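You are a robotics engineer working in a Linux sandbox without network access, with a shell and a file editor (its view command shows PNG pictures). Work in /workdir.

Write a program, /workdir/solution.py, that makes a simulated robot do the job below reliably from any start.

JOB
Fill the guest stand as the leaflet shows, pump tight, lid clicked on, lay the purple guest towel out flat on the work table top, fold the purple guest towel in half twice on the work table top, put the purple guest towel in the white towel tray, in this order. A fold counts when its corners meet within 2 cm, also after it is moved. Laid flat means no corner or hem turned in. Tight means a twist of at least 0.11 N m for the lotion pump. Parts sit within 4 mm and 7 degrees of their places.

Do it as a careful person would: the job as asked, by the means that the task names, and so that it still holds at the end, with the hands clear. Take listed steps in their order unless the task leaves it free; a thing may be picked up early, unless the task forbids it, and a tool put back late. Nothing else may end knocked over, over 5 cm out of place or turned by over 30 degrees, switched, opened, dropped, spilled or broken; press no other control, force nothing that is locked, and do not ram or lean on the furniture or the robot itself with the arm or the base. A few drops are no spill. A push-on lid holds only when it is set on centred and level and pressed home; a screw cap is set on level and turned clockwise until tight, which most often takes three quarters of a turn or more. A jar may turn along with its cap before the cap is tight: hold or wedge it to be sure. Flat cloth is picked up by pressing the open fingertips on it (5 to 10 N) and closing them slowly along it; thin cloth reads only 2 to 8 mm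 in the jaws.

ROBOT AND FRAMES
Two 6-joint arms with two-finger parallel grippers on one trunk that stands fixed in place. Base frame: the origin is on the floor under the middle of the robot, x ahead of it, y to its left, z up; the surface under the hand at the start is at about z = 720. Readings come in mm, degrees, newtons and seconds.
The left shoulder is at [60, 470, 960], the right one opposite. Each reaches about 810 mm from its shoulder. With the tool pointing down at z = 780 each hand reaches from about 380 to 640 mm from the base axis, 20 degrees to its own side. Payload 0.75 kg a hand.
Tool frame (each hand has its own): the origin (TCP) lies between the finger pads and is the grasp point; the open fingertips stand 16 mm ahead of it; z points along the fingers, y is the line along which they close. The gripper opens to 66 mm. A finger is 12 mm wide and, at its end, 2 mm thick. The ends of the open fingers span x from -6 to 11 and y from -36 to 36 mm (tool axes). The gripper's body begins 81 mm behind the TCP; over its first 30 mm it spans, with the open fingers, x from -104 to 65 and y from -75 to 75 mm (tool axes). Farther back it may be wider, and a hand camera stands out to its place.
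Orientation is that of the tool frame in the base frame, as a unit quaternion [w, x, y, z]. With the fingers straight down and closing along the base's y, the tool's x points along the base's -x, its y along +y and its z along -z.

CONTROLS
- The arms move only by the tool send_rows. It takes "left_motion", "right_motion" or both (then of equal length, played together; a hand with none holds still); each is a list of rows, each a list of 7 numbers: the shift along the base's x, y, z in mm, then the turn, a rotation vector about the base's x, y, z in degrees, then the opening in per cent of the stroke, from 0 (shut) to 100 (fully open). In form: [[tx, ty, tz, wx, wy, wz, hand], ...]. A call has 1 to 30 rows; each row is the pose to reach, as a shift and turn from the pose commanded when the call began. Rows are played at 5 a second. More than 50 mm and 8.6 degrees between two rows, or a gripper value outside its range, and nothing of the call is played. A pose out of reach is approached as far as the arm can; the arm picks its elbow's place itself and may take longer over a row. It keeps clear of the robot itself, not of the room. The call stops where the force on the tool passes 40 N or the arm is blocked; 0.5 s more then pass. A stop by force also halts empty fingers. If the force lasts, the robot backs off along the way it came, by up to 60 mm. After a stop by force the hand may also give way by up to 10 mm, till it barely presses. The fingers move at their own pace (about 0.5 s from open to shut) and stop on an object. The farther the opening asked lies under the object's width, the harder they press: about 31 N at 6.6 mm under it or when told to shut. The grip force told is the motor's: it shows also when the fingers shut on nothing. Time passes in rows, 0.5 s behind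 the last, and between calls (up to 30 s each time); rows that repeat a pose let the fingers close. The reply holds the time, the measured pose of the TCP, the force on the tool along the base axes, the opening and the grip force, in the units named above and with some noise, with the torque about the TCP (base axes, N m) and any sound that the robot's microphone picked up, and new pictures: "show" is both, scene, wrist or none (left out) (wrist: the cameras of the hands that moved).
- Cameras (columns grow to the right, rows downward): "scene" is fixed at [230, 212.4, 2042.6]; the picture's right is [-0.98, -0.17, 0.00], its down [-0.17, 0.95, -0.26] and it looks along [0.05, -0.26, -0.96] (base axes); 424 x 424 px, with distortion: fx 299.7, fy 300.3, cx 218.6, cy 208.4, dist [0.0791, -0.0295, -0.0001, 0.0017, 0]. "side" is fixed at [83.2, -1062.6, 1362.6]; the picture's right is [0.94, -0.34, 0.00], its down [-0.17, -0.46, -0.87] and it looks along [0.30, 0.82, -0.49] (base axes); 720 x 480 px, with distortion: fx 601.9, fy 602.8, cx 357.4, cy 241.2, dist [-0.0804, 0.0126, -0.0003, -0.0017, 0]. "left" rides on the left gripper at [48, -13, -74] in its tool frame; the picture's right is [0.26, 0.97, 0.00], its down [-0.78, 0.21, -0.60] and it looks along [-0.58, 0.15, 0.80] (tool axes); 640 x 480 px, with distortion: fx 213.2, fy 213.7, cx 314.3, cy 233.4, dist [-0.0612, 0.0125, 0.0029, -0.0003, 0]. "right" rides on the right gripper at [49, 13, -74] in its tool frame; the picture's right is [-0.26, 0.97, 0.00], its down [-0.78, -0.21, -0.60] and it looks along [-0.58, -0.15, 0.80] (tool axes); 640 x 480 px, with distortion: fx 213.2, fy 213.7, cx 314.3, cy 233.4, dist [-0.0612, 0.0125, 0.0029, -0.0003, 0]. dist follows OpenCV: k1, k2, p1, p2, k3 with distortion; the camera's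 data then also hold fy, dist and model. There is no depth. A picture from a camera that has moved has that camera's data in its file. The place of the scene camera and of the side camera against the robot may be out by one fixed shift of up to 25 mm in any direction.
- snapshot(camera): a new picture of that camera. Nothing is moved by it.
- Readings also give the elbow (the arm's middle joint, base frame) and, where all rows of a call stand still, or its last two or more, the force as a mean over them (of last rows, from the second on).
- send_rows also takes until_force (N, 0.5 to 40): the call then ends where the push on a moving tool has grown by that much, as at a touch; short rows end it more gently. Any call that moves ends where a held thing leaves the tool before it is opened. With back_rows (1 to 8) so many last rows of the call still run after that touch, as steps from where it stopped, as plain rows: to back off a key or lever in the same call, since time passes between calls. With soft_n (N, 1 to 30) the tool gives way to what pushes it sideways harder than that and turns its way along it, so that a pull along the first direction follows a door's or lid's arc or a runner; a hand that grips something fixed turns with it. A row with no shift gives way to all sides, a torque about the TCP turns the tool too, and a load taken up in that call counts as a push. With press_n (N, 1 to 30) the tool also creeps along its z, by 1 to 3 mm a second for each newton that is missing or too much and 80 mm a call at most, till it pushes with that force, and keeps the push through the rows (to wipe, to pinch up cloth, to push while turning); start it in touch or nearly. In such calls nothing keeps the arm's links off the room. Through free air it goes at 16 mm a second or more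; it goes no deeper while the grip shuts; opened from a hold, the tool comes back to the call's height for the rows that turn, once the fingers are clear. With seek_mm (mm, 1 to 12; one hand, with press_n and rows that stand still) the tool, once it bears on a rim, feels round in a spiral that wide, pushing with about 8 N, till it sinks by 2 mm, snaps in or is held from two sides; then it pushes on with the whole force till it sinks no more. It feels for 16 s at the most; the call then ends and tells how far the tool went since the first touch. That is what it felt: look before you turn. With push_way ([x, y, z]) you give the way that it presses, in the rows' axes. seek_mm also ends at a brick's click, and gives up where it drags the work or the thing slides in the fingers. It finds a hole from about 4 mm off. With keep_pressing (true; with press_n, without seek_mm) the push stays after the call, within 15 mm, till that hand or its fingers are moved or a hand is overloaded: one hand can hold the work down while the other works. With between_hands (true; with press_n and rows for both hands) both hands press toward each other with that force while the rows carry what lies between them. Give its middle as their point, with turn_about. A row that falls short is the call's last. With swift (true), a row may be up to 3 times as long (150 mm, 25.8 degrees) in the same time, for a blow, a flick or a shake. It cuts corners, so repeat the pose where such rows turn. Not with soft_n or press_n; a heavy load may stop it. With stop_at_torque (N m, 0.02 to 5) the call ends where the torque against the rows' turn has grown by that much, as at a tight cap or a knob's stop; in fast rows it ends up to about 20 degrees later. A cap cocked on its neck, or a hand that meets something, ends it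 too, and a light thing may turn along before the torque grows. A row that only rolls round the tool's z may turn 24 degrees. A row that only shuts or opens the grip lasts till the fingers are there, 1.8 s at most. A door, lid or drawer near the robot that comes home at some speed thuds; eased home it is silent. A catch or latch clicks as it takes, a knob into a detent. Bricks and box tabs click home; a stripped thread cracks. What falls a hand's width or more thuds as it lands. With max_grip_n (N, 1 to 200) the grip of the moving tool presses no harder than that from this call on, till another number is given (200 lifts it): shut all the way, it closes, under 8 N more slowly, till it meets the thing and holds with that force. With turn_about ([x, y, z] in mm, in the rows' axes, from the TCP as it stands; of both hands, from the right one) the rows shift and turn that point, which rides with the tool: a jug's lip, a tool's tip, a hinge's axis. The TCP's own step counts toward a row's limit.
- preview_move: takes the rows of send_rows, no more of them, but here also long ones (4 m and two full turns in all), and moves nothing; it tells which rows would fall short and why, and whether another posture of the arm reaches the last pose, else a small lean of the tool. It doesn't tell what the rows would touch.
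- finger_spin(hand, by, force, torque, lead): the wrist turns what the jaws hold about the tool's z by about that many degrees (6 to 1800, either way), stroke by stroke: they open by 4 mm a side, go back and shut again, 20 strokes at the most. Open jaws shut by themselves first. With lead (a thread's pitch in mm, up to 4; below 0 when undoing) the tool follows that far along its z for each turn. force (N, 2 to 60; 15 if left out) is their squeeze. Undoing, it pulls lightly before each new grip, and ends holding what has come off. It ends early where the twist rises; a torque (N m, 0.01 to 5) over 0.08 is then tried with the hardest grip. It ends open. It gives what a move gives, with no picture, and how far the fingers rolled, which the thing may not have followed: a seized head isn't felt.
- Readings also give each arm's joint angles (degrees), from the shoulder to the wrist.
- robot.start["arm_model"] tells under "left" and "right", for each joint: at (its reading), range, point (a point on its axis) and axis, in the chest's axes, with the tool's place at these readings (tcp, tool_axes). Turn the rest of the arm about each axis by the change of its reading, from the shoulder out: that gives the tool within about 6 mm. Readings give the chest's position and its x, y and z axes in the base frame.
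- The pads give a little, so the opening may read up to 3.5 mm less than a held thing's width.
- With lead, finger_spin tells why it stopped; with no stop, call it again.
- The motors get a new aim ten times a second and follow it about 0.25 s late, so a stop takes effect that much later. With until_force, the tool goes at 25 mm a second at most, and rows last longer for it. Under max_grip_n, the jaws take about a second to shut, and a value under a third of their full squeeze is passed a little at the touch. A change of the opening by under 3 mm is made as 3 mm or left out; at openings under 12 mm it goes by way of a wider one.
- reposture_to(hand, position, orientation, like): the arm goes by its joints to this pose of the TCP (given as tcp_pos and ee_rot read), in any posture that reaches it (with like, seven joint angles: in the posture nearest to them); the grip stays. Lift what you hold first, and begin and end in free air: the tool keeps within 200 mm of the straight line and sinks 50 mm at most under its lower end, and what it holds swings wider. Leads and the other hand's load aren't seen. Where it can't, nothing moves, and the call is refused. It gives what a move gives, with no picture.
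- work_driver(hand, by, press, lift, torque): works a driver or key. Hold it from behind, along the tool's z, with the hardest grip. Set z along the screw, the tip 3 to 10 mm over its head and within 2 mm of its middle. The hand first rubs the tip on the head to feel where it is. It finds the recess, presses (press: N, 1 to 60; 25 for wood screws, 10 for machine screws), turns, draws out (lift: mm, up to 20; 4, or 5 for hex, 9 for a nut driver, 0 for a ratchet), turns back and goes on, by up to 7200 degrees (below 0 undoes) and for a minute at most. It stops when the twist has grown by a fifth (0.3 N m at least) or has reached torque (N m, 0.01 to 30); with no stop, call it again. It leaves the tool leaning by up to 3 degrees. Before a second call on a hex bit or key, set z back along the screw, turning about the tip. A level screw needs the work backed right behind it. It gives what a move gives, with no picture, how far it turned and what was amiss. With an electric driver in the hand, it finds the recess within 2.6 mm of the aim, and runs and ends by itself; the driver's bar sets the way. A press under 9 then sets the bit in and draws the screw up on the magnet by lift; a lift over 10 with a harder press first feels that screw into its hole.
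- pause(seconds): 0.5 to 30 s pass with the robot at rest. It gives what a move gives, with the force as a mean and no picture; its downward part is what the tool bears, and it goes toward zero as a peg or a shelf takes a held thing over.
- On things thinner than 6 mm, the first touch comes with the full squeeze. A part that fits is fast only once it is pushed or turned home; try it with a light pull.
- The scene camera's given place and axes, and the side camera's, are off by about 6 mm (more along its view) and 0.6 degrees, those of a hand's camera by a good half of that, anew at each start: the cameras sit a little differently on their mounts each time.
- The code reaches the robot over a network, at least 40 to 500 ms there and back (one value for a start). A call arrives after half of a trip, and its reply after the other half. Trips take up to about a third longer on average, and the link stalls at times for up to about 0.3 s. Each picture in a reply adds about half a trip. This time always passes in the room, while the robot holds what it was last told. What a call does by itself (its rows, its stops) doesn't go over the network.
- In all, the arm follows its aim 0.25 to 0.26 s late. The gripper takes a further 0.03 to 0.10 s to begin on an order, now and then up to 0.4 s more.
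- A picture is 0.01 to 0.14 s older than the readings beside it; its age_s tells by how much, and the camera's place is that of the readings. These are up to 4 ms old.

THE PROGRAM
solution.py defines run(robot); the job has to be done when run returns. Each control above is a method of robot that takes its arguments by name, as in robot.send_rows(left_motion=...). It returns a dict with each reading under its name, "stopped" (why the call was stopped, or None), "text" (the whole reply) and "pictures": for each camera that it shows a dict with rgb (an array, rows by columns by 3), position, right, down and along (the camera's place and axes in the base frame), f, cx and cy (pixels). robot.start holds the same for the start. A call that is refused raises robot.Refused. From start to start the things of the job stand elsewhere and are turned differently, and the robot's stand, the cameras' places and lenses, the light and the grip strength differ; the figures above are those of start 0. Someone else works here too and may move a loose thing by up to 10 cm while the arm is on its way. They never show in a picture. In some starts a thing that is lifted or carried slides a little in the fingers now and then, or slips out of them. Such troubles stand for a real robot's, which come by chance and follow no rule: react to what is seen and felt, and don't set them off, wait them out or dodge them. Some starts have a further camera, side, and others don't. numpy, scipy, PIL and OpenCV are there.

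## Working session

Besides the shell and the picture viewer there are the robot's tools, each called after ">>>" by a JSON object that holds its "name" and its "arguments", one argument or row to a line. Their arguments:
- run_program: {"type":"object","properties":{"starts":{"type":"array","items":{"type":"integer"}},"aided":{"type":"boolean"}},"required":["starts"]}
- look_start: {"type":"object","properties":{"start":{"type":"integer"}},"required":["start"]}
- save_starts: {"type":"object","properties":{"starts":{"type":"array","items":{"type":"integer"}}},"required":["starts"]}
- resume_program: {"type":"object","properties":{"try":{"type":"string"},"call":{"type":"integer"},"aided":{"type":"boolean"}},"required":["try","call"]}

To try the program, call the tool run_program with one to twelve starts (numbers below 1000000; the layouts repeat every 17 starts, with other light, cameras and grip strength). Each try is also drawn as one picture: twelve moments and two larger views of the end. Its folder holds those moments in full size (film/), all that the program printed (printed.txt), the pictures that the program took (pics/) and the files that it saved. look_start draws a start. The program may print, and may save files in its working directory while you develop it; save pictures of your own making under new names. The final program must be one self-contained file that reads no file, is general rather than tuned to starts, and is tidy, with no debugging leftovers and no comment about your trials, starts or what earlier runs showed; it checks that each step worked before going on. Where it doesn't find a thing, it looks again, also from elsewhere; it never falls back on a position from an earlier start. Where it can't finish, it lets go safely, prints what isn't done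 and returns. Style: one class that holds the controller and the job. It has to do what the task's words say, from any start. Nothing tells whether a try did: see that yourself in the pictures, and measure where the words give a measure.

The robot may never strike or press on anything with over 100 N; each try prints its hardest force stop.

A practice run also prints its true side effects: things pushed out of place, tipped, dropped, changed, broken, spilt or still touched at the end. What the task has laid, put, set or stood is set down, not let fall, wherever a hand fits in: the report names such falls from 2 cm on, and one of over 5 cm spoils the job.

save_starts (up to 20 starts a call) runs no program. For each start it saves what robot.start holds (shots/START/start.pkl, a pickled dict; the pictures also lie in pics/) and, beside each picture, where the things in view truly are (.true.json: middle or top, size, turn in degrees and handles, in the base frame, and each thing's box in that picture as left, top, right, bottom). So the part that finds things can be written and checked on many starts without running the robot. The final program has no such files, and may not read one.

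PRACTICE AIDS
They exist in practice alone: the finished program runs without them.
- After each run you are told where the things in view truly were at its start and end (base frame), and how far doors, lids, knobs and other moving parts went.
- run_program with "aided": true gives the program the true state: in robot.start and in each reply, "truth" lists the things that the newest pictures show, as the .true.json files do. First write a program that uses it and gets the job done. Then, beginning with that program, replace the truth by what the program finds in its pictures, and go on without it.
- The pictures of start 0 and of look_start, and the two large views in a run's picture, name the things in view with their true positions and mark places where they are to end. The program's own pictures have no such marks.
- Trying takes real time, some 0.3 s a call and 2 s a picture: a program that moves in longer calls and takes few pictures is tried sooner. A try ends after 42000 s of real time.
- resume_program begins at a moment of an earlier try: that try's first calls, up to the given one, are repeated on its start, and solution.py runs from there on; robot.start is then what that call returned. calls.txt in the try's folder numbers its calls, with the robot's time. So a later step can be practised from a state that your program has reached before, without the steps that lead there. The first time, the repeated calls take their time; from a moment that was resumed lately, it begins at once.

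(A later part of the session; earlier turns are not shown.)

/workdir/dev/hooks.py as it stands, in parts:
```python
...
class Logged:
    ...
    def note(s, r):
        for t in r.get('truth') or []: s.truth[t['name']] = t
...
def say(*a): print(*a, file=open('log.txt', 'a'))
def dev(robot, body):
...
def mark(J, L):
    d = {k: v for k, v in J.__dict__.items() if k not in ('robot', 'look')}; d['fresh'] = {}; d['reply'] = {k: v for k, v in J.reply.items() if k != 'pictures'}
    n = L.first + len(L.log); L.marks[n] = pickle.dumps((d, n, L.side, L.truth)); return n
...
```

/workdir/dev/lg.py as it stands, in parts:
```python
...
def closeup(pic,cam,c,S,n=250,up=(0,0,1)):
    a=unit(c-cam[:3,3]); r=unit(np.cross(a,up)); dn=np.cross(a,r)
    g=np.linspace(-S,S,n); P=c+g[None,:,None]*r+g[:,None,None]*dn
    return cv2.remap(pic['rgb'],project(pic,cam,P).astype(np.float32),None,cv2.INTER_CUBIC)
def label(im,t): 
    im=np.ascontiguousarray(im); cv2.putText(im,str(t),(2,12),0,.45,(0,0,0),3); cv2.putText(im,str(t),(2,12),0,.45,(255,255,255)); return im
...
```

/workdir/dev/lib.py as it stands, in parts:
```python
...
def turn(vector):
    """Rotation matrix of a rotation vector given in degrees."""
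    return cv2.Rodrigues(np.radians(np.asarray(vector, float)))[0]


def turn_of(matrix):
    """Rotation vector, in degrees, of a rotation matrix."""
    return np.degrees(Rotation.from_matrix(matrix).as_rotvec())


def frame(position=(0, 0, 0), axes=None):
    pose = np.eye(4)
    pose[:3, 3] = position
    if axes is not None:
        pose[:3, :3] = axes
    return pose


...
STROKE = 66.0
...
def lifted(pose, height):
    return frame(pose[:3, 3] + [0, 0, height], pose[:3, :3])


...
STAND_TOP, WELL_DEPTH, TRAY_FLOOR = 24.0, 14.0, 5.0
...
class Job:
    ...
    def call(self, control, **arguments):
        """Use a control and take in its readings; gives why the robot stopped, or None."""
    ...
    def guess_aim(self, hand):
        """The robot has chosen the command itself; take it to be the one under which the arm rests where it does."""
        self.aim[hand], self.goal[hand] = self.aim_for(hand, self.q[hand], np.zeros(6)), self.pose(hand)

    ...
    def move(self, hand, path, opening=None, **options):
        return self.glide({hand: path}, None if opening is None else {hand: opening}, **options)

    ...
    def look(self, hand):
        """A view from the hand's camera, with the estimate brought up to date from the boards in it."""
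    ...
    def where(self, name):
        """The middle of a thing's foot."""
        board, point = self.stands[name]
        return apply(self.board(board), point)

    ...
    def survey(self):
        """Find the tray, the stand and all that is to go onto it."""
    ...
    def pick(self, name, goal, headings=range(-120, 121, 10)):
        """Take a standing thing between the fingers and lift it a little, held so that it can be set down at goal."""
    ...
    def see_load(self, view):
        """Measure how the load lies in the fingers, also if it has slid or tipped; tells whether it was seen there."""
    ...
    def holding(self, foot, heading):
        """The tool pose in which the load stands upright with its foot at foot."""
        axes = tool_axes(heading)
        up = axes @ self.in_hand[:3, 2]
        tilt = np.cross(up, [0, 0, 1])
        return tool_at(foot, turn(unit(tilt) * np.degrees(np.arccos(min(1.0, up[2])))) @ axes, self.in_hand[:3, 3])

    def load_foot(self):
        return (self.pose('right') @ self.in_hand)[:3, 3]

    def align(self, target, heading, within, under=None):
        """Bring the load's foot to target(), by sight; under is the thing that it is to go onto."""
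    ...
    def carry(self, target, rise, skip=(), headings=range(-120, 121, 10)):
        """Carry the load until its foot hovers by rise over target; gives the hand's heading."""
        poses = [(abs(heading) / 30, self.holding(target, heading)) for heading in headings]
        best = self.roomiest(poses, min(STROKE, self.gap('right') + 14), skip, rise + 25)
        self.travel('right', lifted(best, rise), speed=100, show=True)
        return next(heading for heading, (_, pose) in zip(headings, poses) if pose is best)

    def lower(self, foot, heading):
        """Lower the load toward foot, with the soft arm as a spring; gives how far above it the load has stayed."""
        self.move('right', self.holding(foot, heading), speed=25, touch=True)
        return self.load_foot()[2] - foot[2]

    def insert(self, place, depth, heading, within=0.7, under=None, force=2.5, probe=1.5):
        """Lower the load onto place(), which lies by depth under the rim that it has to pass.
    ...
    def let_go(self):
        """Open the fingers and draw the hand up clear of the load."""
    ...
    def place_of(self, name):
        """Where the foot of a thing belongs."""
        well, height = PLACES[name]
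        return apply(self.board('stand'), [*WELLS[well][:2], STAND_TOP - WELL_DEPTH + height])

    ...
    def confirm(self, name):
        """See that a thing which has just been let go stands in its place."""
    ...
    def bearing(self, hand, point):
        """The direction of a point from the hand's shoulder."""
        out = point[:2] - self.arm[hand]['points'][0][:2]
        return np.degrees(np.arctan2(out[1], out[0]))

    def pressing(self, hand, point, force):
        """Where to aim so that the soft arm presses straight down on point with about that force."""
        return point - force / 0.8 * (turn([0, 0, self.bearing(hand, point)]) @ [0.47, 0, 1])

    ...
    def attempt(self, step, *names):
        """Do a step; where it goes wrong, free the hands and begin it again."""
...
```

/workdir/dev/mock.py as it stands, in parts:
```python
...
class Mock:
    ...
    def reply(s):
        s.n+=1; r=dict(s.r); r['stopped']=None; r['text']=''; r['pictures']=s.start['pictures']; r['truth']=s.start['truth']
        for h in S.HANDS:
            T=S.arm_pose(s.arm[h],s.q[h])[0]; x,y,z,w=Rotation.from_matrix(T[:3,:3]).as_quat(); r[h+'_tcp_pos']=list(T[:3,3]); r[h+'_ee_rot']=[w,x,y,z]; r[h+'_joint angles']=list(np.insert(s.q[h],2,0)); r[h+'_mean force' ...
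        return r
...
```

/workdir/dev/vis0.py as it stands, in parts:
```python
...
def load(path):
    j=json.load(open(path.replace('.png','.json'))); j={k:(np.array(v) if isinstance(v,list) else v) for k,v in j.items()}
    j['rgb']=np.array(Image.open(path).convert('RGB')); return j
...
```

```bash
cd /workdir/dev; cat arms.py; cat hooks.py; cat e20.py e3.py; cat build.py; cat ed.py; sed -n 1,75p things.py
```

```text
# ---------------------------------------------------------------- the arms

HANDS = ('left', 'right')
SIDE, OTHER = {'left': 1, 'right': -1}, {'left': 'right', 'right': 'left'}
TABLE = 720.0
STROKE = 66.0
TIP = np.array([3.7, 0.0, 14.7])                          # middle of the fingertips in the tool frame
PAD = np.array([2.0, 0.0, 14.7])                          # where a round thing's axis passes between them
PEDESTAL = (180.0, 833.0)                                 # front and top of the robot's own stand
JOINTS = [0, 1, 3, 4, 5, 6]
LEAST = np.array([-360, -360, 24, -360, 8, -360])         # the elbow and the wrist are never to be straight

# A moving joint trails its command by: an offset, sag per load, friction, and friction per load (degrees).
TRAIL = np.array([[0, 0, 0.2, 0], [0, 1.35, 0.3, 0.5], [0, 0.7, 0.43, 0], [0, 0, 0.1, 0], [0, 0, 0.2, 0], [0, 0, 0.18, 0]])
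TRAIL_SPREAD = np.array([[0.3, 0, 0.07, 0], [0.7, 0.3, 0.15, 0.2], [0.5, 0.4, 0.1, 0.1], [0.3, 0, 0.05, 0],
                         [0.4, 0, 0.07, 0], [0.3, 0, 0.07, 0]])


def arm_of(start, hand):
    model = start['arm_model'][hand]
    chest = frame(start['chest position'], np.array(start['chest axes']).T)
    tool = frame(model['tcp'], Rotation.from_matrix(np.array(model['tool_axes']).T).as_matrix())
    return {'axes': unit(np.array(model['axis'])[JOINTS]) @ chest[:3, :3].T,
            'points': apply(chest, np.array(model['point'])[JOINTS]), 'tool': chest @ tool,
            'at': np.array(model['at'])[JOINTS], 'range': np.maximum(np.array(model['range'])[JOINTS], LEAST[:, None])}


def arm_pose(arm, q):
    """The tool's pose at the joint angles q, and its change per degree of each joint."""
    pose, axes, points = np.eye(4), [], []
    for axis, point, angle in zip(arm['axes'], arm['points'], q - arm['at']):
        axes.append(pose[:3, :3] @ axis)
        points.append(apply(pose, point))
        spin = turn(axis * angle)
        pose = pose @ frame(point - spin @ point, spin)
    pose = pose @ arm['tool']
    return pose, np.r_[np.radians(np.cross(axes, pose[:3, 3] - np.array(points))).T, np.transpose(axes)]


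def trail_terms(arm, q, way):
    """Per joint, what the numbers of TRAIL are multiplied with at q, when it moves this way (-1 to 1)."""
    pose, slopes = arm_pose(arm, q)
    load = (slopes[2] + np.radians(np.cross(slopes[3:].T, -100 * pose[:3, 2]))[:, 2]) / np.radians(400)
    return np.c_[np.ones(6), load, way, way * np.abs(load)]


def arm_joints(arm, goal, q, rounds=12):
    """Joint angles near q that bring the tool to goal, and the room they leave to their limits."""
    scale = np.array([1, 1, 1, 4, 4, 4.0])
    for _ in range(rounds):
        pose, slopes = arm_pose(arm, q)
        error, slopes = offset(goal, pose) * scale, slopes * scale[:, None]
        if np.abs(error).max() < 0.02:
            return q, np.min([q - arm['range'][:, 0], arm['range'][:, 1] - q])
        step = np.linalg.solve(slopes.T @ slopes + 0.01 * np.eye(6), slopes.T @ error)
        q = q + step * min(1.0, 30 / np.abs(step).max())
    return q, -np.abs(error).max()


def unstretched(q):
    """The joint angles q with the wrist drawn in toward the shoulder, if the elbow would else be too straight."""
    return q + max(0.0, LEAST[2] - q[2]) * np.array([0, -0.5, 1, 0, -0.5, 0])


def tool_axes(heading=0.0, lean=0.0, sideways=0.0):
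    """Fingers down with the camera looking toward heading, then leant that way and to the left of it."""
    return turn([0, 0, heading]) @ turn([0, -lean, 0]) @ turn([sideways, 0, 0]) @ np.diag([-1.0, 1, -1])


def heading_of(pose):
    return np.degrees(np.arctan2(-pose[0, 1], pose[1, 1]))


def tool_at(point, axes, held=TIP):
    """The tool pose that brings held, a point in the tool frame, to point."""
    return frame(np.asarray(point, float) - axes @ held, axes)


def lifted(pose, height):
    return frame(pose[:3, 3] + [0, 0, height], pose[:3, :3])


def along_path(poses, knots, times):
    """Poses at the given times on the polyline through poses, which are passed at the times knots."""
    out = []
    for t in times:
        k = min(np.searchsorted(knots, t, 'right') - 1, len(poses) - 2)
        out.append(nudged(poses[k], offset(poses[k + 1], poses[k]) * (t - knots[k]) / (knots[k + 1] - knots[k])))
    return out


# ================================================================ development only
import pickle, time, traceback
np.set_printoptions(suppress=True, linewidth=200, precision=1)
class Logged:
    def __init__(s, robot):
        s.robot, s.start, s.Refused, s.log, s.job, s.truth = robot, robot.start, robot.Refused, [], None, {}
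        s.note(robot.start)
    def note(s, r):
        for t in r.get('truth') or []: s.truth[t['name']] = t
    def __getattr__(s, name):
        f = getattr(s.robot, name)
        def g(**k):
            r = f(**k); s.note(r)
            light = dict(r); light['pictures'] = {c: {a: b for a, b in p.items() if a != 'rgb'} for c, p in (r.get('pictures') or {}).items()}
            s.log.append({'name': name, 'args': k, 'reply': light}); return r
        return g
def say(*a): print(*a, file=open('log.txt', 'a'))
def dev(robot, body):
    L = Logged(robot); views = []; L.marks, L.first, L.side = {}, 0, 'side' in robot.start['pictures']
    if SAVED:
        import base64; d, L.first, L.side, L.truth = pickle.loads(base64.b64decode(SAVED)); J = Job.__new__(Job); J.__dict__.update(d, robot=L)
    else: J = Job(L)
    look = J.look
    def spy(hand, *a, **k):
        v = look(hand, *a, **k); w = SimpleNamespace(cam=v.cam, pic={a: b for a, b in v.pic.items() if a != 'rgb'}, more=dict(boards={b: J.board(b) for b in BOARDS}, load=J.load, in_hand=J.in_hand, stands=dict(J.stands))); views.append((len(L.log), hand, w, J.pose(hand), J.gap(hand), dict(L.truth))); return v
    J.look = spy
    try: body(J, L)
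    except Exception as e: print('CRASH', repr(e)); say(traceback.format_exc())
    pickle.dump(L.marks, open('marks.pkl', 'wb'))
    V = [dict(call=n, hand=h, cam=v.cam, pose=p, gap=g, truth=t, tag=getattr(v, 'tag', None), **v.more,
              pic={a: b for a, b in v.pic.items() if a != 'rgb'}) for n, h, v, p, g, t in views]
    pickle.dump(dict(start=robot.start, log=L.log, views=V, state=J.state, cov=J.cov, mount=J.mount, table=J.table, opening=J.opening,
                     known=J.known), open('log.pkl', 'wb'))
NAMES = {'mug': 'tooth mug', 'flask': 'lotion flask', 'pot': 'cotton wool pot', 'dish': 'round soap dish', 'soap': 'round rose soap', 'pump': 'lotion pump', 'lid': 'wooden pot lid', 'brush': 'guest toothbrush', 'towel': 'purple guest towel', 'stand': 'guest stand'}
def rel(L, n):
    if NAMES[n] not in L.truth: return ''
    t, s = L.truth[NAMES[n]], L.truth['guest stand']; p = apply(inverse(board_pose([*s['centre'][:2], s['yaw'] + 90])), [*t['centre'][:2], t['foot_top_z'][0]])
    return 'TRUE %s %s tilt %s yaw %s' % (n, p.round(), t['tilt'], t['yaw'])
def extra(r): return [x[:150] for x in r['text'].split('\n') if not x.startswith(('left_', 'left joints', 'chest', 'right_', 'right joints', 'time', 'pictures', 'truth'))]
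def tw(L):
    if 'purple guest towel' not in L.truth: return np.zeros((4, 3)), 0, 0
    t = L.truth['purple guest towel']; return np.array(t['own_corners']), t['lies_open'], t['top_z']
def peek(J, L, tag, cam='side'):
    L.snapshot(camera=cam if L.side else 'scene'); c, o, z = tw(L); d = lambda a, b: np.linalg.norm((c[a] - c[b])[:2]).round(); say(tag, *(['SPREAD', max(d(a, b) for a in range(4) for b in range(4))] if tag.isupper() else []), len(L.log), '(%d)' % mark(J, L), c.round().astype(int).tolist(), o, z, 'gap', J.gap('left'), J.gap('right'))
def mark(J, L):
    d = {k: v for k, v in J.__dict__.items() if k not in ('robot', 'look')}; d['fresh'] = {}; d['reply'] = {k: v for k, v in J.reply.items() if k != 'pictures'}
    n = L.first + len(L.log); L.marks[n] = pickle.dumps((d, n, L.side, L.truth)); return n
def calib(J):
    v = J.look('right'); J.find_board(v, 'blue tray'); J.find_board(v, 'stand')
    J.look_down('right', J.board('blue tray')[:3, 3]); J.look_down('right', J.board('stand')[:3, 3], 220, 40)
    J.locate_board('left', 'white tray', [420, 280]); J.look_down('left', J.board('white tray')[:2, 3] + [-30, -130], 230, -50)
def show_corners(o, cs): say('outline', round(area_of(o) / LONG / SHORT, 2), [(c.point.round().astype(int).tolist(), round(c.angle), round(c.flaw)) for c in cs])
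def run(robot): dev(robot, lambda J, L: J.work())
def body(J, L):
    J.survey()
    for f, a, n in ((J.seat, ['mug'], 'mug'), (J.seat, ['flask'], 'flask'), (J.set_pump, [], 'pump'), (J.screw_pump, [], 'pump'), (J.face_nozzle, [], 'pump'), (J.stand_brush, [], 'brush'), (J.face_bristles, [], 'brush'), (J.park, ['lid'], 'lid'), (J.seat, ['pot'], 'pot'), (J.seat, ['dish'], 'dish'), (J.close_pot, [], 'lid'), (J.lay_soap, [], 'soap')):
        say('==', n, len(L.log), L.log[-1]['reply'].get('time')); f(*a); say(rel(L, n))
def run(robot): dev(robot, body)
import sys,os,pickle,base64
parts=['core.py','arms.py','shapes.py','things.py','cloth.py','job_base.py','job_stand.py','job_towel.py','job_main.py']
os.chdir('/workdir/dev')
src=''.join(open(p).read() for p in parts if os.path.exists(p))
open('lib.py','w').write(src)
if len(sys.argv)>1:
    saved='SAVED = None\n'
    if len(sys.argv)>2:
        run,n=sys.argv[2].split(':'); saved='SAVED = %r\n'%base64.b64encode(pickle.load(open(f'../runs/{run}/marks.pkl','rb'))[int(n)])
    tail='' if sys.argv[1]=='final' else open('hooks.py').read()+saved+open(sys.argv[1]).read()
    open('../solution.py','w').write(src+tail)
import re
def sub(f,a,b,n=1):
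    s=open(f).read(); assert s.count(a)>=1 and (n!=1 or s.count(a)==1),(s.count(a),a); open(f,'w').write(s.replace(a,b))
def method(f,name,new):
    """replace a def (method or function) by new text"""
    s=open(f).read(); m=re.search(r'^( *)def %s\(.*?(?=\n+\1(?:def |# ---|@)|\n\n\n|\Z)'%name,s,re.S|re.M); assert m,name
    t=s[:m.start()]+new.strip('\n')+s[m.end():]
    if not new.strip(): t=s[:m.start()].rstrip('\n')+s[m.end():]
    open(f,'w').write(t.rstrip('\n')+'\n')
def show(f,*names):
    s=open(f).read()
    for name in names: print(re.search(r'^( *)def %s\(.*?(?=\n+\1(?:def |# ---|@)|\n\n\n|\Z)'%name,s,re.S|re.M).group(0)+'\n')
if __name__=='__main__':
    import sys; show(sys.argv[1],*sys.argv[2:])


# ---------------------------------------------------------------- the round things

DARKER, LIGHTER, ANY = (-1, 0, 0), (1, 0, 0), (0, 0, 0)

# grip: (width, height of the fingertips); solids: (radius, foot, top); rings: (radius, height, side that shows, change of Lab outward);
# skin: change of Lab across the silhouette; tint: redness, blueness and their spreads, found at spots: (radius, height).
THINGS = {
    'mug': SimpleNamespace(
        grip=(51.0, 52.0), solids=[(25.5, 0, 75)], skin=(0, 0.9, -0.4), tint=(-0.78, 0.28, 0.2, 0.2), spots=[(24, 75), (18, 75)],
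        rings=[(25.9, 75, 'all', (-0.6, 0.8, 0)), (22.6, 75, 'all', LIGHTER), (25.5, 0, 'near', (0, 0.9, -0.4))]),
    'flask': SimpleNamespace(
        grip=(42.0, 36.0), solids=[(21, 0, 56.3), (9.5, 64, 76)], skin=(0, -0.7, 0.7), tint=(0.09, 0.64, 0.14, 0.24), spots=[(17, 60), (12, 64), (7, 76)],
        rings=[(4.75, 76, 'all', LIGHTER), (9.5, 76, 'all', ANY), (21, 56.3, 'far', ANY), (21, 56.3, 'near', DARKER),
               (20.8, 0, 'near', (0, -0.7, 0.7))]),
    'pot': SimpleNamespace(
        grip=(46.0, 21.0), solids=[(23, 0, 40)], skin=DARKER, tint=(-0.22, 0.39, 0.15, 0.16), spots=[(22, 40), (7, 34)],
        rings=[(23, 40, 'all', DARKER), (19.9, 40, 'all', LIGHTER), (23, 0, 'near', DARKER)]),
    'dish': SimpleNamespace(
        grip=(58.0, 15.0), solids=[(29, 14, 28), (21.7, 0, 14)], skin=DARKER, tint=(-0.16, 0.33, 0.14, 0.16), spots=[(27, 28), (18, 22), (8, 22)],
        rings=[(29, 28, 'far', DARKER), (25.5, 28, 'all', LIGHTER), (28.7, 14, 'near', DARKER)]),
    'soap': SimpleNamespace(
        grip=(43.0, 10.0), solids=[(21.5, 2, 20)], skin=(-0.5, -0.85, 0), tint=(0.08, 0.37, 0.22, 0.16), spots=[(17, 22), (8, 22)],
        rings=[(21.5, 20, 'far', (-0.5, -0.85, 0)), (21.5, 2, 'near', (-0.5, -0.85, 0))]),
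    'lid': SimpleNamespace(
        grip=(13.0, 13.5), solids=[(26, 0, 12), (6.5, 12, 24)], skin=(-0.7, 0, -0.7), tint=(-0.04, 0.04, 0.14, 0.16), spots=[(22, 12), (14, 12)],
        rings=[(26, 12, 'far', (-0.7, 0, -0.7)), (26, 0, 'near', (-0.7, 0, -0.7)), (6.5, 24, 'near', DARKER)]),
    'pump': SimpleNamespace(
        grip=(26.6, 38.0), solids=[(13.3, 33, 47.5), (8.5, 55, 65)], skin=(0, 0, -1), tint=(0.07, -0.36, 0.18, 0.32), spots=[(5, 65), (11, 47.5)],
        rings=[(13.3, 47.5, 'far', (0, 0, -1)), (12.6, 33, 'near', (0, 0, -1)), (8.5, 65, 'all', ANY)]),
    'brush': SimpleNamespace(grip=(12.0, 55.0), solids=[(6, 0, 155)], tint=(-0.08, -0.36, 0.14, 0.24)),
}
TUBE = SimpleNamespace(solids=[(2.7, 0, 12)], skin=DARKER, rings=[(2.7, 0, 'near', DARKER)] * 2)
PUMP_FOOT = 2.0      # the tip of the pump's tube stands this far over the tray's floor
PUMP_LOOSE = 39.0    # and this far over the flask's foot before it is screwed down
TWIST = 0.16         # N m at which the pump is taken to be tight
COLLAR, NOZZLE = 49.0, (25.0, 60.0)
FIXTURES = {'socket': [(9.5, 24, 50)], 'holder': [(9, 0, 45)], 'brush': [(7, 0, 125), (14, 125, 155)]}
BULK = {name: (max(s[0] for s in thing.solids), max(s[2] for s in thing.solids)) for name, thing in THINGS.items()}
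BULK.update(pump=(14, 65), brush=(10, 155))


def blocked(points, eye, cylinders):
    """Which points are hidden from eye by upright cylinders (x, y, radius, foot, top)."""
    way, hidden = eye - points, np.zeros(len(points), bool)
    rise = np.where(np.abs(way[:, 2]) < 1e-6, 1e-6, way[:, 2])
    for x, y, radius, foot, top in cylinders:
        low, high = np.sort([(foot + 0.5 - points[:, 2]) / rise, (top - 0.5 - points[:, 2]) / rise], axis=0).clip(0, 1)
        out = points[:, :2] - [x, y]
        nearest = np.clip(-(out * way[:, :2]).sum(1) / (way[:, :2] ** 2).sum(1).clip(1e-6), low, high)
        hidden |= (high > low) & (np.linalg.norm(out + nearest[:, None] * way[:, :2], axis=1) < radius - 0.5)
    return hidden


def round_outline(thing, eye):
    """Chords of a round thing's edges that show from eye, in its own frame, and their contrasts."""
    parts = []
    for radius, height, side, contrast in thing.rings:
        chords = ring((0, 0, height), radius, int(12 + 1.5 * radius))
        near = ((eye - chords[:, 0])[:, :2] * chords[:, 0, :2]).sum(1) > 0
        parts.append((chords[{'all': near | ~near, 'near': near, 'far': ~near}[side]], contrast))
    distance, bearing = np.hypot(*eye[:2]), np.arctan2(eye[1], eye[0])
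    for radius, foot, top in thing.solids:
        if distance > radius + 3:
            for sign, ends in ((-1, (top, foot)), (1, (foot, top))):
                a = bearing + sign * np.arccos(radius / distance)
                line = [np.array([radius * np.cos(a), radius * np.sin(a), z]) for z in ends]
                parts.append((stroke(*line, int(2 + (top - foot) * distance / np.linalg.norm(eye) / 3)), thing.skin))
    chords = np.concatenate([c for c, _ in parts])
    contrast = np.concatenate([np.tile(k, (len(c), 1)) for c, k in parts]).astype(float)
    shown = ~blocked(chords[:, 0], eye, [(0, 0, *solid) for solid in thing.solids])
    return chords[shown], contrast[shown]
```

```bash
cd /workdir; ls runs | tail -30; ls runs/049_start23 runs/049_start23/pics | head -20; grep -n "lid" runs/021_start10/log.txt | head -20; cat dev/ss.py
```

```text
041_start13
041_start16
042_start16
043_start16
044_start10
044_start13
044_start16
044_start2
045_start10
045_start13
045_start16
045_start2
046_start10
046_start13
046_start16
046_start8
047_start8
048_start13
049_start17
049_start18
049_start19
049_start21
049_start22
049_start23
049_start24
049_start26
049_start27
049_start3
049_start30
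049_start33
runs/049_start23:
calls.txt
film
film.png
log.pkl
log.txt
marks.pkl
pics
printed.txt
solution.py

runs/049_start23/pics:
000_left.json
000_left.png
000_right.json
000_right.png
000_scene.json
000_scene.png
000_side.json
000_side.png
147:== lid 199 423.0
152:TRUE lid [-233.  -38.    5.] tilt 0 yaw -118.0
174:== lid 239 495.6
185:  lid 12 [0.4 0.5 0.3] heard: snap
186:TRUE lid [-32. -51.  42.] tilt 0 yaw -92.0
import sys,re,glob
# compact stand summary
for d in sorted(glob.glob('../runs/%s_*'%sys.argv[1])):
    out=[]; t0=None
    for l in open(d+'/log.txt').read().split('\n'):
        w=l.split() or ['']
        if w[0]=='==':
            if 'towel' in l: out.append('| towel'+w[-2]+w[-1][:-2]); break
            out.append('| '+(w[3] if w[2]=='the' else w[1])+w[-2]+w[-1][:-2])
        elif w[0]=='lowered': out.append('%.0f'%float(w[1]))
        elif w[0]=='seated': out[-1]+='!'
        elif w[0]=='sought': out.append('seek'+''.join(w[1:2]))
        elif w[0]=='head': out.append('H')
        elif w[0]=='turn': out[-1]+='T' if w[-1]=='True' or float(w[-2])>.16 else 't'
        elif w[0]=='lid': out.append('P'+w[1]+('snap' if 'heard' in l else ''))
        elif w[0]=='gap': out.append('G')
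        elif w[0]=='check' and w[1]=='again': out.append('AGAIN'+w[-1])
        elif w[0]=='STOP' and 'torque' not in l: out.append('STOP'+w[1]+':'+(re.search(r'\(row \d+: ([^;(]*)',l) or re.search(r'\): ([^;]*)',l) or re.search('()',l)).group(1)[:28])
        elif w[0]=='NOTE' or 'Error' in w[0]: out.append(l[:70])
    print(d.split('_')[-1],' '.join(out))
    for l in open(d+'/log.txt'):
        if l.startswith('STAND'): print('   ',re.sub(r"[.']0?| +(?= )|tilt 0 ",'',l.strip()))
```

```bash
cd /workdir; sed -n 174,186p runs/021_start10/log.txt; grep -n "==" runs/049_start23/log.txt | head -20; awk '/== click/,0' runs/049_start23/log.txt | head -70; python - <<'E'
import json
t=json.load(open('/workdir/start0/pics/000_scene.true.json')) if __import__('os').path.exists('/workdir/start0/pics/000_scene.true.json') else None
print(t and [x for x in t if 'lid' in x['name'] or 'pot' in x['name']])
E
ls shots/0 shots/0/pics | head -30
```

```text
== lid 239 495.6
    load 1 0.93 [ 3.1 -0.  27.8] [-1.3  0.9]
    load 1 0.98 [ 3.2  0.  27.6] [-0.4  0.4]
    load 1 0.93 [ 3.1 -0.  27.8] [-0.4 -0.2]
    load 1 1.0 [ 3.1 -0.  27.7] [-0.  -0.1]
    load 1 0.98 [ 3.2  0.  27.7] [-0.1  0.1]
    load 1 1.0 [ 3.2  0.  27.6] [-0.1 -0.1]
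  aligned 5 [ 0.2 -1.   0.2]
  lowered 1.1435446417997355 [ 0.2  0.6 -0.9] [0.7, 0.1, 2.1]
  seated [-0.1  0.4 -0.8] [-3.5, 0.2, -0.7]
    press [ 0.1  0.6 -0. ] [2.4, 0.0, 13.2] -1.925986632550007 ['heard: snap']
  lid 12 [0.4 0.5 0.3] heard: snap
TRUE lid [-32. -51.  42.] tilt 0 yaw -92.0
1:== find the things (0) 0.0
2:== stand the mug in its well (3) 8.8
13:== stand the flask in its well (19) 40.6
23:== set the pump on the flask (35) 81.2
63:== screw the pump tight (65) 186.3
110:== turn the nozzle to the front (132) 394.6
118:== stand the toothbrush in its socket (141) 412.1
133:== turn the bristles (171) 567.2
141:== take the lid off the stand (213) 721.3
143:== stand the pot in its well (225) 750.2
153:== stand the dish in its well (239) 782.9
218:== click the lid on (313) 931.1
== click the lid on (313) 931.1
    load 1 0.93 [ 6.4  0.  27.6] [ 0.5 -0.2]
    load 1 0.98 [ 6.3  0.  27.6] [ 0.6 -0.2]
    load 1 0.98 [ 6.3  0.1 27.6] [0.4 0.1]
    load 1 0.98 [ 6.4  0.1 27.5] [0.2 0.1]
    load 1 0.95 [ 6.3  0.1 27.5] [ 0.1 -0.1]
  aligned 4 [0.2 0.1 0. ]
  lowered 6.754478306284568 [2.7 0.5 4.8] [-7.7, -1.0, 5.5]
    load 1 0.89 [ 7.3  0.3 27.4] [-0.4  1.7]
    load 1 1.0 [ 7.4  0.2 27.1] [-0.4  0.6]
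    load 1 1.0 [ 7.4  0.2 27. ] [-0.3  0.1]
    load 1 1.0 [ 7.4  0.2 27. ] [0.  0.1]
  aligned 3 [ 0.4 -0.3 -0.8]
  lowered 7.520968239656554 [1.8 0.7 5.5] [-8.9, -0.4, 9.1]
    load 1 0.98 [ 7.3  0.2 27.1] [ 0.1 -0.1]
    load 1 1.0 [ 7.3  0.2 27. ] [-0.2  0.1]
    load 1 1.0 [ 7.3  0.2 27.1] [0.2 0.1]
    load 1 1.0 [ 7.3  0.2 27.1] [-0.   0.1]
  aligned 3 [-0.2 -0.4  1.2]
  lowered 6.662272815385904 [ 1.8 -1.3  4.7] [-5.4, -0.3, 6.6]
    load 1 0.95 [ 7.7 -0.1 26.9] [-0.6  0.9]
    load 1 1.0 [ 7.7 -0.  27. ] [-0.2 -0. ]
    load 1 1.0 [ 7.7 -0.1 27. ] [-0.1  0. ]
  aligned 2 [-0.1  0.5  0. ]
  lowered 7.177579081427098 [1.9 0.1 5.2] [-6.0, -0.7, 10.9]
    load 1 1.0 [ 7.8 -0.1 26.9] [-0.2  0.3]
    load 1 1.0 [ 7.8 -0.1 26.9] [-0.1 -0.3]
    load 1 1.0 [ 7.8 -0.1 26.9] [ 0.1 -0. ]
    load 1 0.98 [ 7.8 -0.1 26.8] [-0.1 -0.1]
  aligned 3 [ 0.4  0.  -0.4]
  lowered 7.07289420654547 [1.7 0.3 5.1] [-2.3, -0.6, 8.6]
    load 1 0.98 [ 7.8 -0.  26.9] [ 0.1 -0.2]
    load 1 1.0 [ 7.8 -0.  26.9] [0.1 0.3]
    load 1 1.0 [ 7.8 -0.  26.9] [ 0.  -0.1]
    load 1 1.0 [ 7.6 -0.  27. ] [0. 0.]
  aligned 3 [0.5 0.2 0.9]
  lowered 7.174950507879316 [1.7 0.7 5.2] [-7.6, 0.9, 6.6]
    load 1 1.0 [ 8.1  0.  26.9] [-0.3  1.1]
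    load 1 1.0 [ 8.2  0.1 26.8] [0.1 0. ]
    load 1 1.0 [ 8.2  0.1 26.7] [ 0.  -0.2]
    load 1 1.0 [ 8.2  0.1 26.7] [0.2 0.2]
    load 1 1.0 [ 8.1  0.1 26.8] [0.1 0. ]
    load 1 1.0 [ 8.1  0.  26.8] [0.1 0.1]
  aligned 5 [-1.1  1.1 -1. ]
  lowered 7.207786368885536 [1.9 0.5 5.2] [-4.2, 0.5, 8.3]
    load 1 1.0 [ 8.1  0.1 26.8] [ 0. -0.]
    load 1 1.0 [ 8.1  0.1 26.8] [0.  0.3]
    load 1 1.0 [ 8.   0.1 26.8] [-0.1 -0.1]
  aligned 2 [ 0.2 -0.4  0.2]
  lowered 6.864441899257031 [ 1.1 -0.5  4.9] [-5.7, -1.0, 7.5]
NOTE the lid would not go into its place 361
    load 1 0.84 [ 8.  -0.  27.4] [-0.9  0.9]
  STOP 372 stopped in row 6 (right hand): the force on the tool changed by as much as was asked; the commanded pose now lies on the row's line, as far along as the tool got ["stopped in row 6 (right hand): the force on the tool changed by as much as was asked; the commanded pose now lies on the row's line, as far along as t"]
    load 1 1.0 [ 3.5  0.1 27.9] [ 0.2 -0.7]
    load 1 1.0 [ 3.5  0.  27.9] [0.1 0. ]
    load 1 0.98 [ 3.6  0.1 27.8] [ 0.2 -0.1]
    load 1 0.98 [ 3.6  0.1 27.8] [0.1 0. ]
  aligned 3 [ 0.4  0.4 -0.8]
  lowered 7.0259145563323955 [1.5 1.6 5. ] [-4.6, -0.4, 9.7]
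    load 1 1.0 [ 4.4 -0.1 27.4] [-0.6  1.8]
    load 1 0.95 [ 4.4 -0.1 27.4] [-0.3  0.1]
    load 1 1.0 [ 4.5 -0.1 27.3] [-0.2  0.1]
    load 1 1.0 [ 4.5 -0.1 27.3] [-0.1  0.1]
    load 1 1.0 [ 4.4 -0.1 27.3] [-0.2  0. ]
  aligned 4 [-0.2  0.1  0.2]
  lowered 6.82068523153805 [0.1 0.5 4.8] [-4.1, 0.6, 9.9]
    load 1 1.0 [ 4.4 -0.1 27.3] [-0.1 -0.3]
    load 1 1.0 [ 4.4 -0.1 27.3] [0.1 0.2]
    load 1 1.0 [ 4.4 -0.2 27.3] [-0.2  0.1]
    load 1 1.0 [ 4.4 -0.1 27.3] [-0.2  0.2]
None
shots/0:
pics
start.pkl

shots/0/pics:
000_left.json
000_left.png
000_left.true.json
000_right.json
000_right.png
000_right.true.json
000_scene.json
000_scene.png
000_scene.true.json
000_side.json
000_side.png
000_side.true.json
```

```bash
cd /workdir; python - <<'E'
import json
t=json.load(open('/workdir/shots/0/pics/000_right.true.json'))
t=t if isinstance(t,list) else t.get('things',t)
for x in t:
    if any(k in x['name'] for k in('lid','pot','dish','soap')): print(x)
E
cat dev/lg.py; grep -n "PLACES\|WELLS\|WELL_DEPTH\|SOCKET" dev/shapes.py | head; sed -n 320,335p runs/049_start23/calls.txt | cut -c1-150; ls runs/049_start23/pics | wc -l
```

```text
{'name': 'round soap dish', 'centre': [369.0, -325.0, 739.0], 'size': [58.0, 58.0, 28.0], 'yaw': -94.0, 'tilt': 0, 'foot_top_z': [725.0, 753.0], 'box': [336, 88, 375, 131]}
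{'name': 'round rose soap', 'centre': [304.0, -321.0, 736.0], 'size': [43.0, 43.0, 22.0], 'yaw': -94.0, 'tilt': 0, 'foot_top_z': [725.0, 747.0], 'box': [337, 39, 370, 78]}
{'name': 'cotton wool pot', 'centre': [302.0, -439.0, 745.0], 'size': [46.0, 46.0, 40.0], 'yaw': -94.0, 'tilt': 0, 'foot_top_z': [725.0, 765.0], 'box': [252, 57, 290, 96]}
{'name': 'wooden pot lid', 'centre': [478.0, -442.0, 756.0], 'size': [52.0, 52.0, 24.0], 'yaw': -90.0, 'tilt': 0, 'foot_top_z': [744.0, 768.0], 'box': [284, 172, 313, 199]}
from lib import *
from dv import show,sheet,pickle,json,glob,Image,bundle,marks
def load(run):
    d=f'/workdir/runs/{run}'; L=pickle.load(open(d+'/log.pkl','rb'))
    F={c:sorted(glob.glob(f'{d}/pics/*_{c}.png'),key=lambda f:int(f.split('/')[-1].split('_')[0])) for c in('left','right','scene','side')}
    n={c:sum(1 for l in L['log'] if c in l['reply']['pictures']) for c in F}; F={c:F[c][len(F[c])-n[c]:] for c in F}
    for l in L['log']:
        for c,p in l['reply']['pictures'].items(): p['rgb']=np.array(Image.open(F[c].pop(0)).convert('RGB'))
    for v in L['views']:
        ls=[l for l in L['log'][:v['call']] if v['hand'] in l['reply']['pictures']]
        v['pic']=(ls[-1]['reply'] if ls else L['start'])['pictures'][v['hand']]
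    return L
def view_of(L,v):
    h=v['hand']; m=finger_mask(v['pic'],L['mount'][h],v['gap']); return SimpleNamespace(pic=v['pic'],cam=v['cam'],lab=lab_image(v['pic']['rgb']),hidden=m,covered=m,hand=h,tint=tint_of(v['pic']['rgb'],L['table'][h]))
def closeup(pic,cam,c,S,n=250,up=(0,0,1)):
    a=unit(c-cam[:3,3]); r=unit(np.cross(a,up)); dn=np.cross(a,r)
    g=np.linspace(-S,S,n); P=c+g[None,:,None]*r+g[:,None,None]*dn
    return cv2.remap(pic['rgb'],project(pic,cam,P).astype(np.float32),None,cv2.INTER_CUBIC)
def label(im,t): 
    im=np.ascontiguousarray(im); cv2.putText(im,str(t),(2,12),0,.45,(0,0,0),3); cv2.putText(im,str(t),(2,12),0,.45,(255,255,255)); return im
NAMES={'mug':'tooth mug','flask':'lotion flask','pot':'cotton wool pot','dish':'round soap dish','soap':'round rose soap','pump':'lotion pump','lid':'wooden pot lid','brush':'guest toothbrush','towel':'purple guest towel','stand':'guest stand','blue tray':'toiletries tray','white tray':'white towel tray'}
def shot(s):
    r=SimpleNamespace(start=pickle.load(open(f'/workdir/shots/{s}/start.pkl','rb'))); T={}
    r.snapshot=lambda camera:r.start
    for f in glob.glob(f'/workdir/shots/{s}/**/*.true.json',recursive=True):
        j=json.load(open(f))
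        for t in (j if isinstance(j,list) else j['things']): T[t['name']]=t
    return Job(r),T
def to_est(J,T,board='blue tray'):
    t=T[NAMES[board]]; return J.board(board)@inverse(board_pose([*t['centre'][:2],t['yaw']+90]))
23:STAND_TOP, WELL_DEPTH, TRAY_FLOOR = 24.0, 14.0, 5.0
24:WELLS = {'dish': (-33.7, 42.0, 22.3), 'flask': (30.5, 70.1, 21.6), 'mug': (28.5, -3.0, 26.0), 'pot': (-32.0, -52.0, 23.6)}
25:PLACES = {'mug': ('mug', 0), 'flask': ('flask', 0), 'pump': ('flask', 33), 'pot': ('pot', 0), 'dish': ('dish', 0),
27:SOCKET, SOCKET_DEPTH = np.array([36.1, -74.0, 50.0]), 38.0
53:        parts += [(ring((x, y, z), r, 32), (1, 0, 0)) for well, (x, y, r) in WELLS.items() if well in empty]
54:        parts += [(ring(SOCKET, 6.7, 16), (1, 0, 0))] * ('socket' in empty)
320 950.0 s send_rows
321 951.5 s send_rows
322 953.1 s send_rows
323 954.7 s send_rows
324 957.1 s send_rows
325 979.2 s send_rows
326 1010.7 s send_rows
327 1012.4 s send_rows
328 1014.0 s send_rows
329 1016.4 s send_rows
330 1018.0 s send_rows
331 1019.7 s send_rows
332 1021.2 s send_rows
333 1022.8 s send_rows
334 1025.2 s send_rows
335 1027.0 s send_rows
568
```

```bash
cd /workdir/dev; cat > t68.py <<'E'
from lg import *
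import sys
ims=[]
for run,lo,hi in (('049_start23',318,332),):
    L=load(run)
    for v in L['views']:
        if lo<=v['call']<=hi and v['call'] in (320,324,329):
            c=(v['pose']@v['in_hand'])[:3,3]
            ims.append(label(closeup(v['pic'],v['cam'],c-[0,0,5],42,480),v['call']))
    v=[v for v in L['views'] if v['call']==324][0]
    full=v['pic']['rgb']
Image.fromarray(np.hstack(ims[:2]+[full])).save('v/b.png' if False else '/workdir/v/b.png')
E
python t68.py
```

```text
Traceback (most recent call last):
  File "/workdir/dev/t68.py", line 10, in <module>
    v=[v for v in L['views'] if v['call']==324][0]
      ~~~~~~~~~~~~~~~~~~~~~~~~~~~~~~~~~~~~~~~~~^^^
IndexError: list index out of range
```

View /workdir/v/b.png

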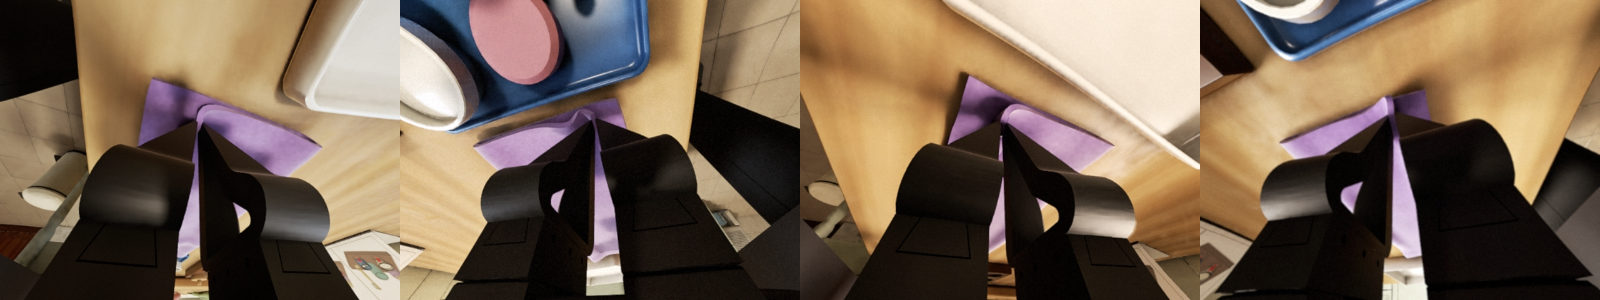

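```bash
cd /workdir/dev; cat > t68.py <<'E'
from lg import *
import sys
ims=[]
L=load('049_start23')
vs=[v for v in L['views'] if 318<=v['call']<=345 and v['load']=='lid']
print([v['call'] for v in vs])
for v in (vs[0],vs[4]):
    c=(v['pose']@v['in_hand'])[:3,3]
    ims.append(label(closeup(v['pic'],v['cam'],c-[0,0,5],42,480),v['call']))
Image.fromarray(np.hstack(ims[:2]+[vs[4]['pic']['rgb']])).save('/workdir/v/b.png')
E
python t68.py
```

```text
[319, 320, 321, 322, 323, 325, 326, 327, 328, 330, 331, 332, 333, 335, 336, 337, 339, 340, 341, 342, 344, 345]
```

View /workdir/v/b.png

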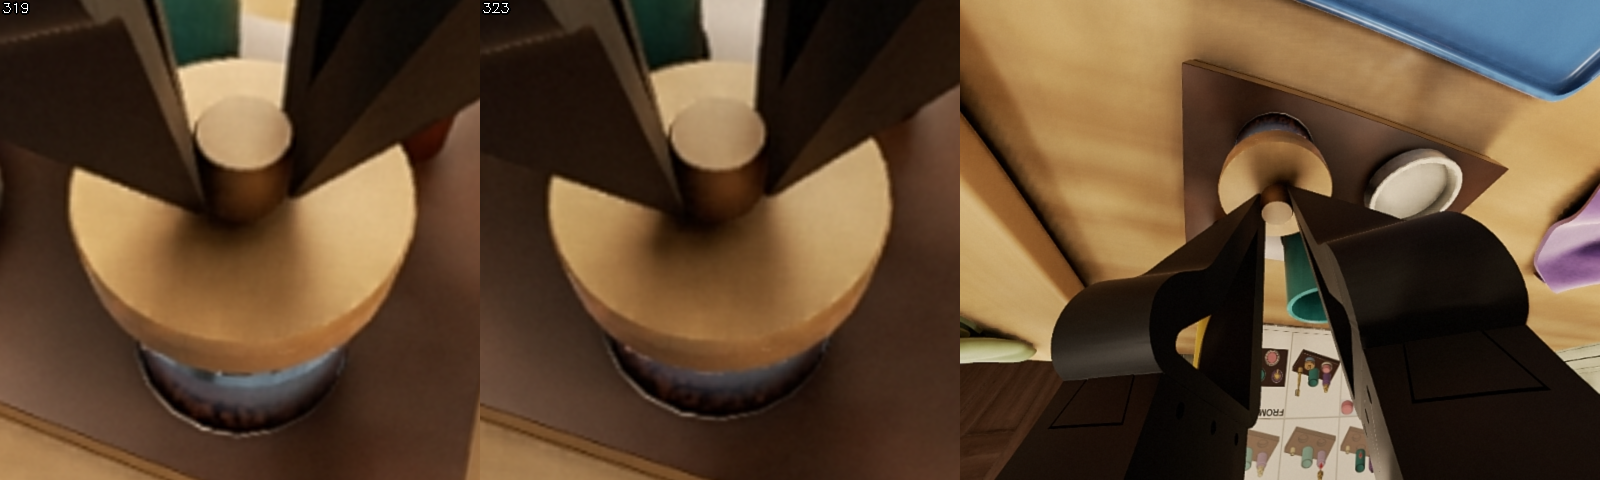

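```bash
cd /workdir/dev; cat > e21.py <<'E'
def tipped(J, foot, heading, angle):
    pose, spin = J.holding(foot, heading), turn(-angle * turn([0, 0, J.bearing('right', foot)])[:, 1])
    return frame(foot + spin @ (pose[:3, 3] - foot), spin @ pose[:3, :3])
def hook(J, L, rim, heading, sign, err, tilt=6, off=4.0, past=2.0, force=3.0):
    # rim(): where the foot is when it rests on the rim
    J.align(lambda: rim() + [0, 0, 7], heading, 2.0)
    out = turn([0, 0, J.bearing('right', rim())])[:, 0] * sign
    r = rim() + np.r_[err, 0]
    J.move('right', [tipped(J, r - off * out + [0, 0, 6], heading, tilt), tipped(J, J.pressing('right', r - off * out, force), heading, tilt)], speed=25, touch=True)
    a = J.load_foot() - rim()
    J.move('right', tipped(J, J.pressing('right', r + past * out - [0, 0, 2], force), heading, tilt), speed=15, touch=True)
    b = J.load_foot() - rim(); fb = J.reply['right_force']
    J.move('right', tipped(J, J.pressing('right', r + past * out - [0, 0, 5], force), heading, -1), speed=10, touch=True, show=True)
    c = J.load_foot() - rim()
    J.see_load(J.look('right'))
    say('HOOK', J.load, err, a, b, c, 'seen', J.load_foot() - rim(), 'tilt', turn_of((J.pose('right') @ J.in_hand)[:3, :3])[:2], fb, J.reply['right_force'], J.heard)
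    if not J.heard: J.move('right', [J.pose('right'), lifted(J.pose('right'), 16)], speed=40, show=True)
ERRS = [(0, 0), (0, 2), (0, -2), (-1.5, 0), (1.5, 0)]
def body(J, L):
    J.survey()
    J.note('brush', J.where('socket') + [0, 0, 12])
    J.attempt(J.park, 'lid'); J.attempt(J.seat, 'pot')
    J.pick('dish', J.place_of('dish'))
    heading = J.carry(J.place_of('dish'), WELL_DEPTH + 12)
    for err in ERRS[:3]:
        J.heard = ''; hook(J, L, lambda: J.place_of('dish') + [0, 0, WELL_DEPTH], heading, -1, err)
    J.insert(lambda: J.place_of('dish'), WELL_DEPTH, heading); J.empty.discard('dish'); J.let_go(); J.confirm('dish')
    J.pick('lid', J.place_of('lid'))
    rim = lambda: J.where('pot') + [0, 0, 40]
    heading = J.carry(rim(), 14, ['pot']); say('MARK', mark(J, L))
    J.heard = ''
    for err in ERRS:
        if not J.heard: hook(J, L, rim, heading, 1, err)
    for k in range(3):
        if J.heard: break
        J.align(lambda: rim() + [0, 0, 4], heading, 1.2)
        J.lower(rim() - [0, 0, 1], heading)
        t = J.reply['time']
        J.call('send_rows', right_motion=[[0.0] * 6 + [J.opening['right'] * 100 / STROKE]] * 5, press_n=14, seek_mm=6, show='wrist')
        say('SEEK', round(J.reply['time'] - t, 1), J.load_foot() - rim(), J.reply['right_force'], [x for x in J.reply['text'].split('\n') if not x.startswith(('left', 'chest', 'right_', 'right j', 'time', 'pictures', 'truth'))])
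        J.guess_aim('right'); J.adrift.add('right')
        if not J.heard: J.move('right', lifted(J.pose('right'), 35), speed=40, show=True)
    if J.heard: J.let_go(); J.confirm('lid')
def run(robot): dev(robot, body)
E
python build.py e21.py
```

```text
(no output)
```

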